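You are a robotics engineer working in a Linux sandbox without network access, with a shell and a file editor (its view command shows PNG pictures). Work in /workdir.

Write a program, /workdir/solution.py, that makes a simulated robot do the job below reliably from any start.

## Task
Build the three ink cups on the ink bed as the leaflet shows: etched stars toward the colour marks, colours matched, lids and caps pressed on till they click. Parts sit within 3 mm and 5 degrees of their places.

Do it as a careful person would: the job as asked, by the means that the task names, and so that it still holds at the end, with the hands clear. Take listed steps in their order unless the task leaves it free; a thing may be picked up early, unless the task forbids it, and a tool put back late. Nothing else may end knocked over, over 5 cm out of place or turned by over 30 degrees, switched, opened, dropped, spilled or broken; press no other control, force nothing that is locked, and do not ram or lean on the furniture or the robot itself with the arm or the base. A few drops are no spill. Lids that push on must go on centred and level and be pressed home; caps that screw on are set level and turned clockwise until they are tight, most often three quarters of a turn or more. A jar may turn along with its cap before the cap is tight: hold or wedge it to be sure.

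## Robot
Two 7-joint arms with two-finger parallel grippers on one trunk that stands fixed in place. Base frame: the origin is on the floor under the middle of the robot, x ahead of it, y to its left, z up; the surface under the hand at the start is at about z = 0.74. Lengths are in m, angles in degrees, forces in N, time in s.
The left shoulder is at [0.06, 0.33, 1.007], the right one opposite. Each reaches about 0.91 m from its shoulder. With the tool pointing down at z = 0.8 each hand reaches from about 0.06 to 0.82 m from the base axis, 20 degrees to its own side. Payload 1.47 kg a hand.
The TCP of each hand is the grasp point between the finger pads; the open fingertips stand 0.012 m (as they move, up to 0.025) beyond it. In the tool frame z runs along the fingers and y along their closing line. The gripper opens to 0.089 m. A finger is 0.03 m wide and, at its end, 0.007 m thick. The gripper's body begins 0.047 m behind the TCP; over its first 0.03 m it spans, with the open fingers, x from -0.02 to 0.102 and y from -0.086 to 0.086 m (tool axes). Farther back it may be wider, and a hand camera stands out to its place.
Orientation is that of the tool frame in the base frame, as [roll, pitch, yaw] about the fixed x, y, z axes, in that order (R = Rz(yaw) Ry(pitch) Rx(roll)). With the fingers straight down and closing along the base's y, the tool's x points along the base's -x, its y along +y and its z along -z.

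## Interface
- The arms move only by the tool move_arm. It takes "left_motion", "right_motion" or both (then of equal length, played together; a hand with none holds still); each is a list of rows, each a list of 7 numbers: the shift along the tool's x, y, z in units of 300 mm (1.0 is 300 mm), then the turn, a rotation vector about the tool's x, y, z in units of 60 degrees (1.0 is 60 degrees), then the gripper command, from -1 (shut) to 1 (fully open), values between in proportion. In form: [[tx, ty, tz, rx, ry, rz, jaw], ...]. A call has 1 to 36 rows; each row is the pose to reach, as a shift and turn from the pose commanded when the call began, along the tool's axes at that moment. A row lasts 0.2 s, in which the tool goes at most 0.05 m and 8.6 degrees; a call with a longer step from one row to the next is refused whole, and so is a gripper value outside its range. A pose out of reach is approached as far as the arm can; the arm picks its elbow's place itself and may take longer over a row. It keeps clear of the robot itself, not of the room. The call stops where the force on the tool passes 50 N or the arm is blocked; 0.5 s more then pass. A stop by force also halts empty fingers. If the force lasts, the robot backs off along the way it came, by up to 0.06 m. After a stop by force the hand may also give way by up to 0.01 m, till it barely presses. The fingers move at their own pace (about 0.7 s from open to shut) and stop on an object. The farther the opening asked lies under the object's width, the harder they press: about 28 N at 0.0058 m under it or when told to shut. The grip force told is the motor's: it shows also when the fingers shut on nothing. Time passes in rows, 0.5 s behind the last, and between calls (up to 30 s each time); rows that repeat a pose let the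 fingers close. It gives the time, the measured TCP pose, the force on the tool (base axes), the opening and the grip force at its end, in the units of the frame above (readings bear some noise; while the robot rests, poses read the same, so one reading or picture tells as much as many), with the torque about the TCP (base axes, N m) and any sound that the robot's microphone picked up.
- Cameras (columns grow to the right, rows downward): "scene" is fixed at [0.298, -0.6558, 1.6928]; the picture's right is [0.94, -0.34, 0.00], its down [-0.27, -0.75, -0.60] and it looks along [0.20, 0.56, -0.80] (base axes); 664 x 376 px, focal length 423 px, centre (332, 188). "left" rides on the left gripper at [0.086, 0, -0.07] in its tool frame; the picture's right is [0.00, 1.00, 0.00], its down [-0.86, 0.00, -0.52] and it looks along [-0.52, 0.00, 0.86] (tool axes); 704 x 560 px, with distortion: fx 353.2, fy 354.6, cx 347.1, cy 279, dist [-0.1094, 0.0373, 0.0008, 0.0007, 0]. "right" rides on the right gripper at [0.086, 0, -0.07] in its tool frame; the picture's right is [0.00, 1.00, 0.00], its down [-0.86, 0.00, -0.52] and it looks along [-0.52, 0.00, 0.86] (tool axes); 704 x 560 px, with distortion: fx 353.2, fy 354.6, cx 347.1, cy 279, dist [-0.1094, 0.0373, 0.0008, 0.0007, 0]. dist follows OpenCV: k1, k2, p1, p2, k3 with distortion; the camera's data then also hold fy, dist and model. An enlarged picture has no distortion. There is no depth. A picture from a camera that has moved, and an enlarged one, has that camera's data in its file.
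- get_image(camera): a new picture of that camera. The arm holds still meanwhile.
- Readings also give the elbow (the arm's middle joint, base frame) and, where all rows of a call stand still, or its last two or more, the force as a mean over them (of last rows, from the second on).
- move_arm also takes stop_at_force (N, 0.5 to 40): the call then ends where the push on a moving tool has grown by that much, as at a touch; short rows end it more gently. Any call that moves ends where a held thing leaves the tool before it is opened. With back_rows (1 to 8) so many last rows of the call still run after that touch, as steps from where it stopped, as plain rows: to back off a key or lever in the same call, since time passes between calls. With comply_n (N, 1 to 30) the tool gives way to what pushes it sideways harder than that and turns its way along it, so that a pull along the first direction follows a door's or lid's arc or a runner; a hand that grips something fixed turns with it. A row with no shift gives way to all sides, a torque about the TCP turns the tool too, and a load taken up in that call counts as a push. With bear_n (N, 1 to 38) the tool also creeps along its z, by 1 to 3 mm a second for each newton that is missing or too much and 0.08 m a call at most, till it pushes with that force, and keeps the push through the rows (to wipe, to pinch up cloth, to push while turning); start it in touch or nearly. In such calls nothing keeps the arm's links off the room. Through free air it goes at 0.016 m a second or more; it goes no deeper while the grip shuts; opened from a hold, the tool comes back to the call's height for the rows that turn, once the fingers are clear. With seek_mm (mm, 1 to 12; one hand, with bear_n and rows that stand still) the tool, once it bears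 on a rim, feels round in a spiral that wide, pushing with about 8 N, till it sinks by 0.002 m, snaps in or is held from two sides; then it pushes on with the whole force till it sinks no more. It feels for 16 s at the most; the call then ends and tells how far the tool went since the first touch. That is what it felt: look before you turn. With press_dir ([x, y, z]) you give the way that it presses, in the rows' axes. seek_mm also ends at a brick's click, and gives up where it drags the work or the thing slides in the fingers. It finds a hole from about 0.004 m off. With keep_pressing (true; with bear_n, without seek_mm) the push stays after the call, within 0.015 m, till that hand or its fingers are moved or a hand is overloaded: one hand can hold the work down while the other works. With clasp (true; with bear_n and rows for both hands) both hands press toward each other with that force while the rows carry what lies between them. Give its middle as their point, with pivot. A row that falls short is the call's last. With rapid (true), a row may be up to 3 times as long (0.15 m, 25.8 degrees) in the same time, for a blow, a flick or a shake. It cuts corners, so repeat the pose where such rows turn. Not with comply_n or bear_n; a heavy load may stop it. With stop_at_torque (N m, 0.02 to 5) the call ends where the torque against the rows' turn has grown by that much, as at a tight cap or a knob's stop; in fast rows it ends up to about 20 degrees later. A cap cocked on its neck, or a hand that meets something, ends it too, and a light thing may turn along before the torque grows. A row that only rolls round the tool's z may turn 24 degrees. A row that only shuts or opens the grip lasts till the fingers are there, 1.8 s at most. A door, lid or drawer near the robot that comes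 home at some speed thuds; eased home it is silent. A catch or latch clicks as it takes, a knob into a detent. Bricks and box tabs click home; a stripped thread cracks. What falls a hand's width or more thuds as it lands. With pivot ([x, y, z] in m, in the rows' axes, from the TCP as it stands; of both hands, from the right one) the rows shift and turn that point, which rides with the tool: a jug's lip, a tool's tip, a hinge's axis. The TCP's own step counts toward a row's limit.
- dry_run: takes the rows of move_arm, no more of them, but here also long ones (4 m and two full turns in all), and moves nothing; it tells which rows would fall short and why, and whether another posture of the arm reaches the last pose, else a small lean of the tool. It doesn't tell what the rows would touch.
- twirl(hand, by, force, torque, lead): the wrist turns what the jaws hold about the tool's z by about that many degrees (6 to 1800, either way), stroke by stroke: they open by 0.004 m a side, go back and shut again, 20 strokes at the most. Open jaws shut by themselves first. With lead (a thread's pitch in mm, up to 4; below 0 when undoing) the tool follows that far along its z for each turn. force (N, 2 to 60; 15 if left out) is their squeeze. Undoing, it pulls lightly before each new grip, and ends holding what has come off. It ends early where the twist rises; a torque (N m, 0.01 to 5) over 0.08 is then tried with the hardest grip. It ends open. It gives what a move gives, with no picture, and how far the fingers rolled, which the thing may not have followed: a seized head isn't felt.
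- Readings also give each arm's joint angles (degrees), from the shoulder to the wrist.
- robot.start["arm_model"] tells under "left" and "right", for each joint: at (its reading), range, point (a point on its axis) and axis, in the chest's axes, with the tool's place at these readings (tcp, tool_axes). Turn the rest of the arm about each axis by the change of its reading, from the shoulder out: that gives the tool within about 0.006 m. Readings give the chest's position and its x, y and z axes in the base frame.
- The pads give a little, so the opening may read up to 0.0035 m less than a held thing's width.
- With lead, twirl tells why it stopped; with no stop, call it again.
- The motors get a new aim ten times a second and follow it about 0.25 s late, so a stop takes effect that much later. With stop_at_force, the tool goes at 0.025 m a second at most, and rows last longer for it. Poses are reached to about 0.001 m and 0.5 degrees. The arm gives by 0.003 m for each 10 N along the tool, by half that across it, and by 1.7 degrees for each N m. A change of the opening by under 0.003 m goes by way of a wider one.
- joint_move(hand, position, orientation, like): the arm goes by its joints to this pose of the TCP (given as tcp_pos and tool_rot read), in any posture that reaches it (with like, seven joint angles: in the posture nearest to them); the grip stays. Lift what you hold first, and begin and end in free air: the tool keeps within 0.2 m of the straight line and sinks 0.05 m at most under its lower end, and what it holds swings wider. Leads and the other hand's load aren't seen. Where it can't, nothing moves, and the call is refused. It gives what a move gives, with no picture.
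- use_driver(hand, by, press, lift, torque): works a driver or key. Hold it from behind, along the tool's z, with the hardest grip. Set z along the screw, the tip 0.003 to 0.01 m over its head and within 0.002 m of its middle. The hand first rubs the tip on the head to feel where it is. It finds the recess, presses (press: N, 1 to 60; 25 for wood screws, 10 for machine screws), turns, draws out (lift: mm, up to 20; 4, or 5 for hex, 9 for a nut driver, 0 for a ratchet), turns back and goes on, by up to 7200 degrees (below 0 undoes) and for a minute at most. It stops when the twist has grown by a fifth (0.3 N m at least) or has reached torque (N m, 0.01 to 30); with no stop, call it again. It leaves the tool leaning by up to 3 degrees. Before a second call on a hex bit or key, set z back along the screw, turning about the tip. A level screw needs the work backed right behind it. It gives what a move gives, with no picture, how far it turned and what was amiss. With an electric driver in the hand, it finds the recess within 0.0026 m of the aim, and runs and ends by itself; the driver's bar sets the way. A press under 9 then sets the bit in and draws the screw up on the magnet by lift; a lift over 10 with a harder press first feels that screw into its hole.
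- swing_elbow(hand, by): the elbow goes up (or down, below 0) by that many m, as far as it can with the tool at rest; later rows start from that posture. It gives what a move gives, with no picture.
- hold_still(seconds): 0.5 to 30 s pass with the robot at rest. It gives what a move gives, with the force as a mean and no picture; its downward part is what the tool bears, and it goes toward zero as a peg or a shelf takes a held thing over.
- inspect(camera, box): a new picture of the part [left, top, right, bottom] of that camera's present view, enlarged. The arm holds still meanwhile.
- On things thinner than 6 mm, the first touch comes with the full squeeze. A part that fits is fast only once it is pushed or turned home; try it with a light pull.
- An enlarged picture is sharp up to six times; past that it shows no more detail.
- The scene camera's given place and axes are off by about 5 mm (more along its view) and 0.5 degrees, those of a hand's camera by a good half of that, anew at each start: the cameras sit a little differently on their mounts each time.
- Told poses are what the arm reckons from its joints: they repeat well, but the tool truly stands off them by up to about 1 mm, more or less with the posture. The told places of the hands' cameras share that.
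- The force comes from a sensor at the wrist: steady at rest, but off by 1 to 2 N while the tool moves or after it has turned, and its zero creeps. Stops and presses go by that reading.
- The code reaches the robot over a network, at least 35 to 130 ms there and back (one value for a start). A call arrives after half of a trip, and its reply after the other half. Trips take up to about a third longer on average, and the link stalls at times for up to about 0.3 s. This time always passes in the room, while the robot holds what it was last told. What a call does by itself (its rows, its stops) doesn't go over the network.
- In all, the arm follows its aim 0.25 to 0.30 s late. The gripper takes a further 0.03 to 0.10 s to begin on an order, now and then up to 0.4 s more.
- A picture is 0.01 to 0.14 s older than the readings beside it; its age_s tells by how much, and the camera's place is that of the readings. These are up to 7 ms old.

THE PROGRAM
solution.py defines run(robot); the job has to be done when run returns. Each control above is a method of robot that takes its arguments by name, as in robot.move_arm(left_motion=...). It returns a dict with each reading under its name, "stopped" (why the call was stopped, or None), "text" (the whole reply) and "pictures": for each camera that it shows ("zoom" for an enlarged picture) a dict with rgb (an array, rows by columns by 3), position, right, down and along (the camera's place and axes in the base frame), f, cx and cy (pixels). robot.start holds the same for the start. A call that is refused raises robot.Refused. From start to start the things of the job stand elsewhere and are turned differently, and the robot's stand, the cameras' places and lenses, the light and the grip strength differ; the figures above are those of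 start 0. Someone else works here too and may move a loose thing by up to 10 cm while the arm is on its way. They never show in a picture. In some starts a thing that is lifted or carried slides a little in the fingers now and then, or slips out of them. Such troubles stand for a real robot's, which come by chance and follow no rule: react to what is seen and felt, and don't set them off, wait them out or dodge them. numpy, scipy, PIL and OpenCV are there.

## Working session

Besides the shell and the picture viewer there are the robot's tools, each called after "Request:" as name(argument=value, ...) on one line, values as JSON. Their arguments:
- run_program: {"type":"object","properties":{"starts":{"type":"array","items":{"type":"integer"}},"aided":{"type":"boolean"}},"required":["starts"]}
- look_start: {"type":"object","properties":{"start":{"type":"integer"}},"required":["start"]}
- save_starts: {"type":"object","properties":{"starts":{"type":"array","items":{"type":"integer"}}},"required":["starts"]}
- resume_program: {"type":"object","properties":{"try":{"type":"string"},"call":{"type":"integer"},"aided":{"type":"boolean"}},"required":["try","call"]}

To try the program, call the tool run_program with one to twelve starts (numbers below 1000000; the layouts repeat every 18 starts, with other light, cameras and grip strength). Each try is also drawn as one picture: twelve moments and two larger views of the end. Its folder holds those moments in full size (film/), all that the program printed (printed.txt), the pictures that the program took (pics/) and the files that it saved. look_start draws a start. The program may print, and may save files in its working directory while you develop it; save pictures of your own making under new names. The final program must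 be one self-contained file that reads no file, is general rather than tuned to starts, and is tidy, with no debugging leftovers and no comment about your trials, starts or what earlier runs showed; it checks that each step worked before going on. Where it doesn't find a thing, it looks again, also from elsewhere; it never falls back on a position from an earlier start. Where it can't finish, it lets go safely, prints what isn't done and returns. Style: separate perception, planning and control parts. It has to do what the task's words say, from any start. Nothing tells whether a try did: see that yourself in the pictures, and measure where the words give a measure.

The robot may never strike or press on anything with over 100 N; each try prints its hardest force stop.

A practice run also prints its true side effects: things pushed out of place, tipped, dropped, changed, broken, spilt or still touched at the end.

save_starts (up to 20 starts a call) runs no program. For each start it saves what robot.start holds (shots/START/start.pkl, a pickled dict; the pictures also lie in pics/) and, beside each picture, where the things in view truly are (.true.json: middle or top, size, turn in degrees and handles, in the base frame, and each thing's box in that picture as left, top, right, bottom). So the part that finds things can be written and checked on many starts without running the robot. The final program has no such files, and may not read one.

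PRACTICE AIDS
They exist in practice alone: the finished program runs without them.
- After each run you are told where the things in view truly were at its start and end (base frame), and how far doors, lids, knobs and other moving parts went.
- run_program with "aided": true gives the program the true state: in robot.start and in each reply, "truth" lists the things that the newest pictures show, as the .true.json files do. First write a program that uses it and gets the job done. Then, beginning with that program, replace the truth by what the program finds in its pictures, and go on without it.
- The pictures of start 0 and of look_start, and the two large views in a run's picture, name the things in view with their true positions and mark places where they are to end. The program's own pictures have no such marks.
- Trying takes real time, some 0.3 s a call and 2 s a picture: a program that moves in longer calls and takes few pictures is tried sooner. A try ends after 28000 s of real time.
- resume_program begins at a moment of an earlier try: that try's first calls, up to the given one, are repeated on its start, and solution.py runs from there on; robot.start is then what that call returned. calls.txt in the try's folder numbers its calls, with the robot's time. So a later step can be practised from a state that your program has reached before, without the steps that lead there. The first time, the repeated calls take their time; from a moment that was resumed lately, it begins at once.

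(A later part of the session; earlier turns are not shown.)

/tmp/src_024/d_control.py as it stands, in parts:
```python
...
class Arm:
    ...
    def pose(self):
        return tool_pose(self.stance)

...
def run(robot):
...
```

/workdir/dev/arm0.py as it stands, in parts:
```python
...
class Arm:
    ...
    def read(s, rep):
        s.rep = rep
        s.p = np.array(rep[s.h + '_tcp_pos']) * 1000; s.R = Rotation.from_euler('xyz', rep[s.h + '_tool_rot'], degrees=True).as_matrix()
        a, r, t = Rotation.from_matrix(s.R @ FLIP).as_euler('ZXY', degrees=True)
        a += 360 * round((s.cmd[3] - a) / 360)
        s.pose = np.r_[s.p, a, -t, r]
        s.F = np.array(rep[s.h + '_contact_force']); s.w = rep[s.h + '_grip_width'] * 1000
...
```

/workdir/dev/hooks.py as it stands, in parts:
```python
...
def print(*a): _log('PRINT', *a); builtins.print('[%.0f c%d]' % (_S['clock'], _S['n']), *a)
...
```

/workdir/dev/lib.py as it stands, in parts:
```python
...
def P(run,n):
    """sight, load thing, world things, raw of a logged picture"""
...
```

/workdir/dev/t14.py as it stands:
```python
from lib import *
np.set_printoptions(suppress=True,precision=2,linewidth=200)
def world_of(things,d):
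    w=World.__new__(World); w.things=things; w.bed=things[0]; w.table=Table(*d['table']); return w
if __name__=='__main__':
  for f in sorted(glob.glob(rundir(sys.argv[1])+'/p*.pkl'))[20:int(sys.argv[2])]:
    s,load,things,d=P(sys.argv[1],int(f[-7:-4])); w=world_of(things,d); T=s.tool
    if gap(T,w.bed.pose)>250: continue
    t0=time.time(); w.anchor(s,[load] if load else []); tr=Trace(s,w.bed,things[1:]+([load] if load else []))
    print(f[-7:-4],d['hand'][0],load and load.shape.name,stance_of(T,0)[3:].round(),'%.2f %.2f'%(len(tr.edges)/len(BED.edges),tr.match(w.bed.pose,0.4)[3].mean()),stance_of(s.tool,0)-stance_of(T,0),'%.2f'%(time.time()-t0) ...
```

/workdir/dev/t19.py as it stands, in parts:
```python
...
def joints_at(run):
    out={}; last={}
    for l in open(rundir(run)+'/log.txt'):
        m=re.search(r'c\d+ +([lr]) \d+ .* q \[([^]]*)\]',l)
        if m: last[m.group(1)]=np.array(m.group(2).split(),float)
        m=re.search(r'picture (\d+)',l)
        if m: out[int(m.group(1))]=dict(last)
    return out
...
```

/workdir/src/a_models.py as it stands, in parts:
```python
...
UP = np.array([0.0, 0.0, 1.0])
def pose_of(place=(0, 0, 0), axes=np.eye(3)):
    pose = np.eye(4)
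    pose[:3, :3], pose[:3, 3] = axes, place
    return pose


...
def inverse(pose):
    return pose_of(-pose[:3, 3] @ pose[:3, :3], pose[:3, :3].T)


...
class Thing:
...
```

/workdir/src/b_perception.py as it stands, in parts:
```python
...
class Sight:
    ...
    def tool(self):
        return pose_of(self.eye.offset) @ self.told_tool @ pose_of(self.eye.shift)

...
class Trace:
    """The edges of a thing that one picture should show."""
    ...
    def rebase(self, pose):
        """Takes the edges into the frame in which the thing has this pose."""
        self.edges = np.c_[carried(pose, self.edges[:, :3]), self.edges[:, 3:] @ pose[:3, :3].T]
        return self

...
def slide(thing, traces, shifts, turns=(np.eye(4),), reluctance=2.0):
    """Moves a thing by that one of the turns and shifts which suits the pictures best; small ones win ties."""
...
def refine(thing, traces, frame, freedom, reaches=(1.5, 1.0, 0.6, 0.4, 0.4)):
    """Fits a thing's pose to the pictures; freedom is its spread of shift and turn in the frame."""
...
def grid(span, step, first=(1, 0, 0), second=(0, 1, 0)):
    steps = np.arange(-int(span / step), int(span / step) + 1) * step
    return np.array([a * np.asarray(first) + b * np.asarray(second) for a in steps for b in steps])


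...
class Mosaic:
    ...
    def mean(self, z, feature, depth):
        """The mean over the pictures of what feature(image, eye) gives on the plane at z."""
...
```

```bash
cd /workdir; grep -E " c(44|46|63|66|72|73) +r " runs/022_start9/log.txt | sed -E 's/ +/ /g; s/dev \[[^]]*\] //; s/F \[[^]]*\]//' | cut -c1-150; echo; grep -E "bear_n" runs/024_start9/log.txt | sed -E 's/ +/ /g; s/dev \[[^]]*\] //' | cut -c1-150; cat dev/st.py
```

```text
 75.5 94s c44 r 13 [ 646.1 -147.1 896.9 99.9 15.1 0. ] w89.0  q [-14 35 34 88 -4 60 -83] e1221 dt3.6 
 79.3 99s c46 r 15 [ 350. -429.8 999.7 0.1 10.2 0.1] w89.0  q [-43 -44 17 149 19 66 -36] e1251 dt3.8 
 126.4 157s c63 r 22 [519.4 99.2 845.1 30. -0.1 -0.1] w67.8  q [-102 -50 129 82 40 67 -8] e1170 dt5.2 
 130.5 163s c66 r 7 {'stop_at_force': 4.0} [520.5 100.5 764.1 30. -0.1 -0.1] w67.8  q [-104 -56 134 83 44 59 -10] e1139 dt2.1 
 140.2 176s c72 r 4 {'stop_at_force': 4.0} [ 646.3 -186.1 783.7 0.1 0.1 0. ] w56.0  q [-126 -54 127 92 48 60 -14] e1156 dt1.2 STOP err [ 1.7 -0.1 0.3]
 142.5 179s c73 r 8 {'bear_n': 5} [ 646.3 -185.8 783.7 0. 0.2 0.2] w56.0  q [-126 -54 127 92 48 60 -14] e1156 dt2.3 err [0.7 0.3 0.3] tilt 0

 96.7 135s c49 l 8 {'bear_n': 3} [649.1 -11.7 778.4 0.2 0.2 -0.1] w0.0 F [0.5 0.2 3.2] q [-133 -59 150 64 28 63 17] e1118 dt2.3 
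 105.4 145s c53 l 8 {'bear_n': 3} [643.9 -97.1 778.3 0. 0.1 0. ] w0.0 F [-0.6 0.4 3. ] q [-140 -79 159 23 21 80 32] e1016 dt2.3 
 115.0 155s c57 l 8 {'bear_n': 3} [644.2 -97. 778.4 -60. 0.1 0.1] w0.0 F [-0.2 -0.1 3. ] q [-139 -79 157 23 23 80 -28] e1017 dt2.3 
 125.4 166s c61 l 8 {'bear_n': 3} [ 644.7 -100.1 782.7 -0. 29.8 -0.3] w0.0 F [-0.6 0.9 3.4] q [-104 -66 129 81 42 31 23] e1098 dt2.3 
 140.8 181s c65 r 8 {'bear_n': 3} [ 648.3 -187.5 778.7 -0. -0.1 0.1] w0.0 F [-0.3 -0.3 2.4] q [-18 47 40 92 -36 54 35] e1176 dt2.3 
 149.4 190s c69 r 8 {'bear_n': 3} [ 648.7 -100.1 778.5 -0. 0.1 -0.2] w0.0 F [-1.1 -1. 4.1] q [ -6 51 38 84 -36 57 41] e1157 dt2.3 
 159.0 200s c73 r 8 {'bear_n': 3} [648. -99.7 778.4 59.9 0.2 0.1] w0.0 F [-0.5 -0.4 2.7] q [-12 56 47 83 -44 61 -15] e1144 dt2.3 
 169.5 210s c77 r 8 {'bear_n': 3} [645.2 -99.3 782.3 0.1 29.9 -0.1] w0.0 F [-1.3 -0.4 3.4] q [ 1 37 21 108 -72 21 81] e1213 dt2.3 
import re,sys,glob,collections,numpy as np
R=collections.defaultdict(list)
for r in [r for p in sys.argv[1:] for r in sorted(glob.glob('/workdir/runs/%s*'%p))]:
    L=open(r+'/log.txt').read().split('\n'); cur=None
    for l in L:
        if '  insert [' in l: put=np.array(re.search(r'\[([^]]*)\]',l).group(1).split(),float); cur=[]
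        elif 'INSERTED' in l and cur is not None:
            m=re.search(r'INSERTED (\w+) (\w+)',l); R[m.group(1)].append((r.split('start')[1],m.group(2)[0],cur)); cur=None
        elif cur is not None and ('stop_at' in l or 'bear_n' in l):
            p=np.array(re.search(r'\} \[([^]]*)\]',l).group(1).split(),float)-put
            k='s' if 'seek' in l else 'b' if 'bear_n' in l else 'f'
            if k=='f': cur=[]
            cur.append('%s%.1f'%(k,p[2])+('(%.1f)'%np.hypot(*p[:2]) if k!='f' else '')+('*' if 'snap' in l else ''))
for k,v in R.items():
    print(k,len(v),' | '.join((s+':F ' if ok=='F' else '')+' '.join(c) for s,ok,c in v))
```

```bash
cd /workdir/dev; cat > t28.py <<'EOF'
from t14 import *
import re
from multiprocessing import Pool
def one(run):
    L=open(run+'/log.txt').read().split('\n'); out=[]; pic=None; q=None
    for l in L:
        if 'picture' in l: pic=int(l.split()[-1])
        m=re.search(r' q \[([^]]*)\]',l)
        if m: q=np.array(m.group(1).split(),float)
        m=re.search(r'INSERTED (\w+) (\w+) off \[([^]]*)\] lean (\S+)',l)
        if m and m.group(2)=='True':
            off=np.array(m.group(3).split(),float)
            s,load,things,d=P(run,pic); built=[t for t in things if t.built]; hid=[t for t in things if not t.lost]+[load]
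            seat=Thing(load.shape,pose_of(s.tool[:3,3]*[1,1,0]+756*UP)); p0=seat.pose
            whole=[tr for tr in (Trace(s,t,hid).rebase(inverse(p0)@t.pose) for t in built) if len(tr.edges)]
            slide(seat,whole,grid(3,.5)); a=replace(seat)
            refine(a,whole,seat.pose,(2,2,.001,.001,.001,.3),(1,.6,.4))
            refine(seat,whole,seat.pose,(2,2,1.5,.001,.001,.3),(1.5,1,.6,.4,.4))
            out.append((run[-2:].strip('t'),d['hand'][0],m.group(1),abs(q[2])>90,float(m.group(4)),off[2],seat.pose[2,3]-756,seat.score-a.score))
    return out
if __name__=='__main__':
    R=[x for o in Pool(2).map(one,sorted(glob.glob('/workdir/runs/02[12]_*'))) for x in o]; pickle.dump(R,open('/tmp/t28.pkl','wb'))
    for n in ('plate','frame','ring','barrel','core','lid','cap'):
        A=np.array([r[3:] for r in R if r[2]==n],float)
        print(n,len(A),'flipped %.2f'%A[:,0].mean(),'height %.2f+-%.2f'%(A[:,2].mean(),A[:,2].std()),'dz %.2f+-%.2f'%(A[:,3].mean(),A[:,3].std()),'rest %.2f+-%.2f'%((A[:,2]-A[:,3]).mean(),(A[:,2]-A[:,3]).std()),'corr %.2f'%np.corrcoef(A[:,2],A[:,3])[0,1])
EOF
OMP_NUM_THREADS=1 python3 t28.py
```

```text
plate 40 flipped 0.62 height -0.02+-0.55 dz 0.09+-0.36 rest -0.11+-0.62 corr 0.15
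frame 13 flipped 0.77 height 0.28+-0.94 dz -0.13+-0.71 rest 0.40+-1.32 corr -0.28
ring 44 flipped 0.57 height 0.39+-0.78 dz 0.43+-0.48 rest -0.04+-0.98 corr -0.16
barrel 36 flipped 0.44 height 0.03+-0.81 dz 0.02+-0.50 rest 0.01+-1.10 corr -0.38
core 28 flipped 0.86 height -0.19+-0.94 dz 0.11+-0.69 rest -0.30+-1.28 corr -0.21
lid 26 flipped 0.77 height 0.22+-0.72 dz -0.00+-0.59 rest 0.23+-1.01 corr -0.19
cap 21 flipped 0.76 height -0.10+-0.83 dz -0.30+-0.73 rest 0.20+-0.95 corr 0.26
```

```bash
cd /workdir/dev; sed -i "s/if m and m.group(2)=='True':/if m and (m.group(2)=='True' or '022_start9' in run):/; s/out.append((run\[-2:\].strip('t'),/out.append((run.split('\/')[-1][1:].replace('_start',':'),/" t28.py; OMP_NUM_THREADS=1 python3 t28.py >/dev/null; python3 - <<'EOF'
import pickle,numpy as np,collections
R=pickle.load(open('/tmp/t28.pkl','rb')); G=collections.defaultdict(list)
for r in R: G[r[0],r[1]].append(r)
for k,v in G.items():
    s=''
    for fl in (False,True):
        A=np.array([r[5:7] for r in v if r[3]==fl])
        s+=' | %s n%2d h %5.1f+-%.1f dz %5.1f+-%.1f'%('F' if fl else 'P',len(A),A[:,0].mean(),A[:,0].std(),A[:,1].mean(),A[:,1].std()) if len(A) else ' |'+' '*35
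    print('%-6s'%k[0],k[1],s)
EOF
```

```text
21:0   r  | P n 2 h  -0.1+-0.6 dz   0.2+-0.2 | F n 5 h   0.0+-1.0 dz   0.2+-0.5
21:0   l  |                                    | F n12 h  -0.2+-0.6 dz   0.3+-0.2
21:1   r  |                                    | F n 1 h   0.4+-0.0 dz  -0.4+-0.0
21:1   l  |                                    | F n11 h   0.2+-0.7 dz   0.4+-0.3
21:10  r  | P n13 h   0.3+-0.9 dz   0.5+-0.6 |                                   
21:10  l  | P n 7 h   0.7+-0.6 dz   0.1+-0.5 |                                   
21:12  r  |                                    | F n 9 h  -0.1+-1.0 dz   0.0+-0.7
21:12  l  |                                    | F n 8 h   0.4+-0.8 dz  -0.3+-0.6
21:2   r  |                                    | F n13 h   0.6+-0.7 dz  -0.3+-0.4
21:2   l  | P n 4 h  -0.2+-0.8 dz   0.9+-0.7 | F n 2 h  -0.1+-0.2 dz  -0.2+-0.2
21:3   l  | P n13 h  -0.3+-0.6 dz   0.2+-0.3 |                                   
21:3   r  | P n 1 h   0.4+-0.0 dz   0.2+-0.0 | F n 2 h  -2.2+-0.2 dz   0.7+-0.0
21:5   r  |                                    | F n 9 h   1.6+-0.6 dz   0.0+-0.3
21:5   l  | P n 2 h   0.1+-0.2 dz   0.3+-0.2 |                                   
21:7   l  |                                    | F n 5 h   0.3+-0.5 dz  -0.1+-0.2
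21:7   r  |                                    | F n 3 h  -0.4+-0.1 dz   0.2+-0.5
22:11  r  |                                    | F n11 h  -0.3+-0.5 dz  -1.0+-0.6
22:11  l  | P n 8 h   0.4+-0.2 dz   0.3+-0.2 |                                   
22:12  r  |                                    | F n 1 h   0.3+-0.0 dz   0.1+-0.0
22:14  r  |                                    | F n12 h   0.1+-0.4 dz   0.2+-0.7
22:14  l  | P n 5 h   0.2+-0.1 dz   0.5+-0.4 | F n 2 h   0.1+-0.2 dz   0.4+-0.1
22:3   l  | P n 9 h   0.3+-0.6 dz   0.0+-0.3 |                                   
22:5   r  |                                    | F n13 h  -0.8+-0.4 dz  -0.0+-0.6
22:5   l  | P n 6 h  -0.1+-0.3 dz   0.4+-0.2 |                                   
22:7   l  | P n 2 h   0.2+-0.5 dz  -0.0+-0.3 | F n 5 h  -0.0+-0.9 dz  -0.0+-0.3
22:7   r  |                                    | F n12 h  -0.0+-0.4 dz  -0.2+-0.5
22:9   r  |                                    | F n12 h   4.5+-1.8 dz   1.1+-1.4
```

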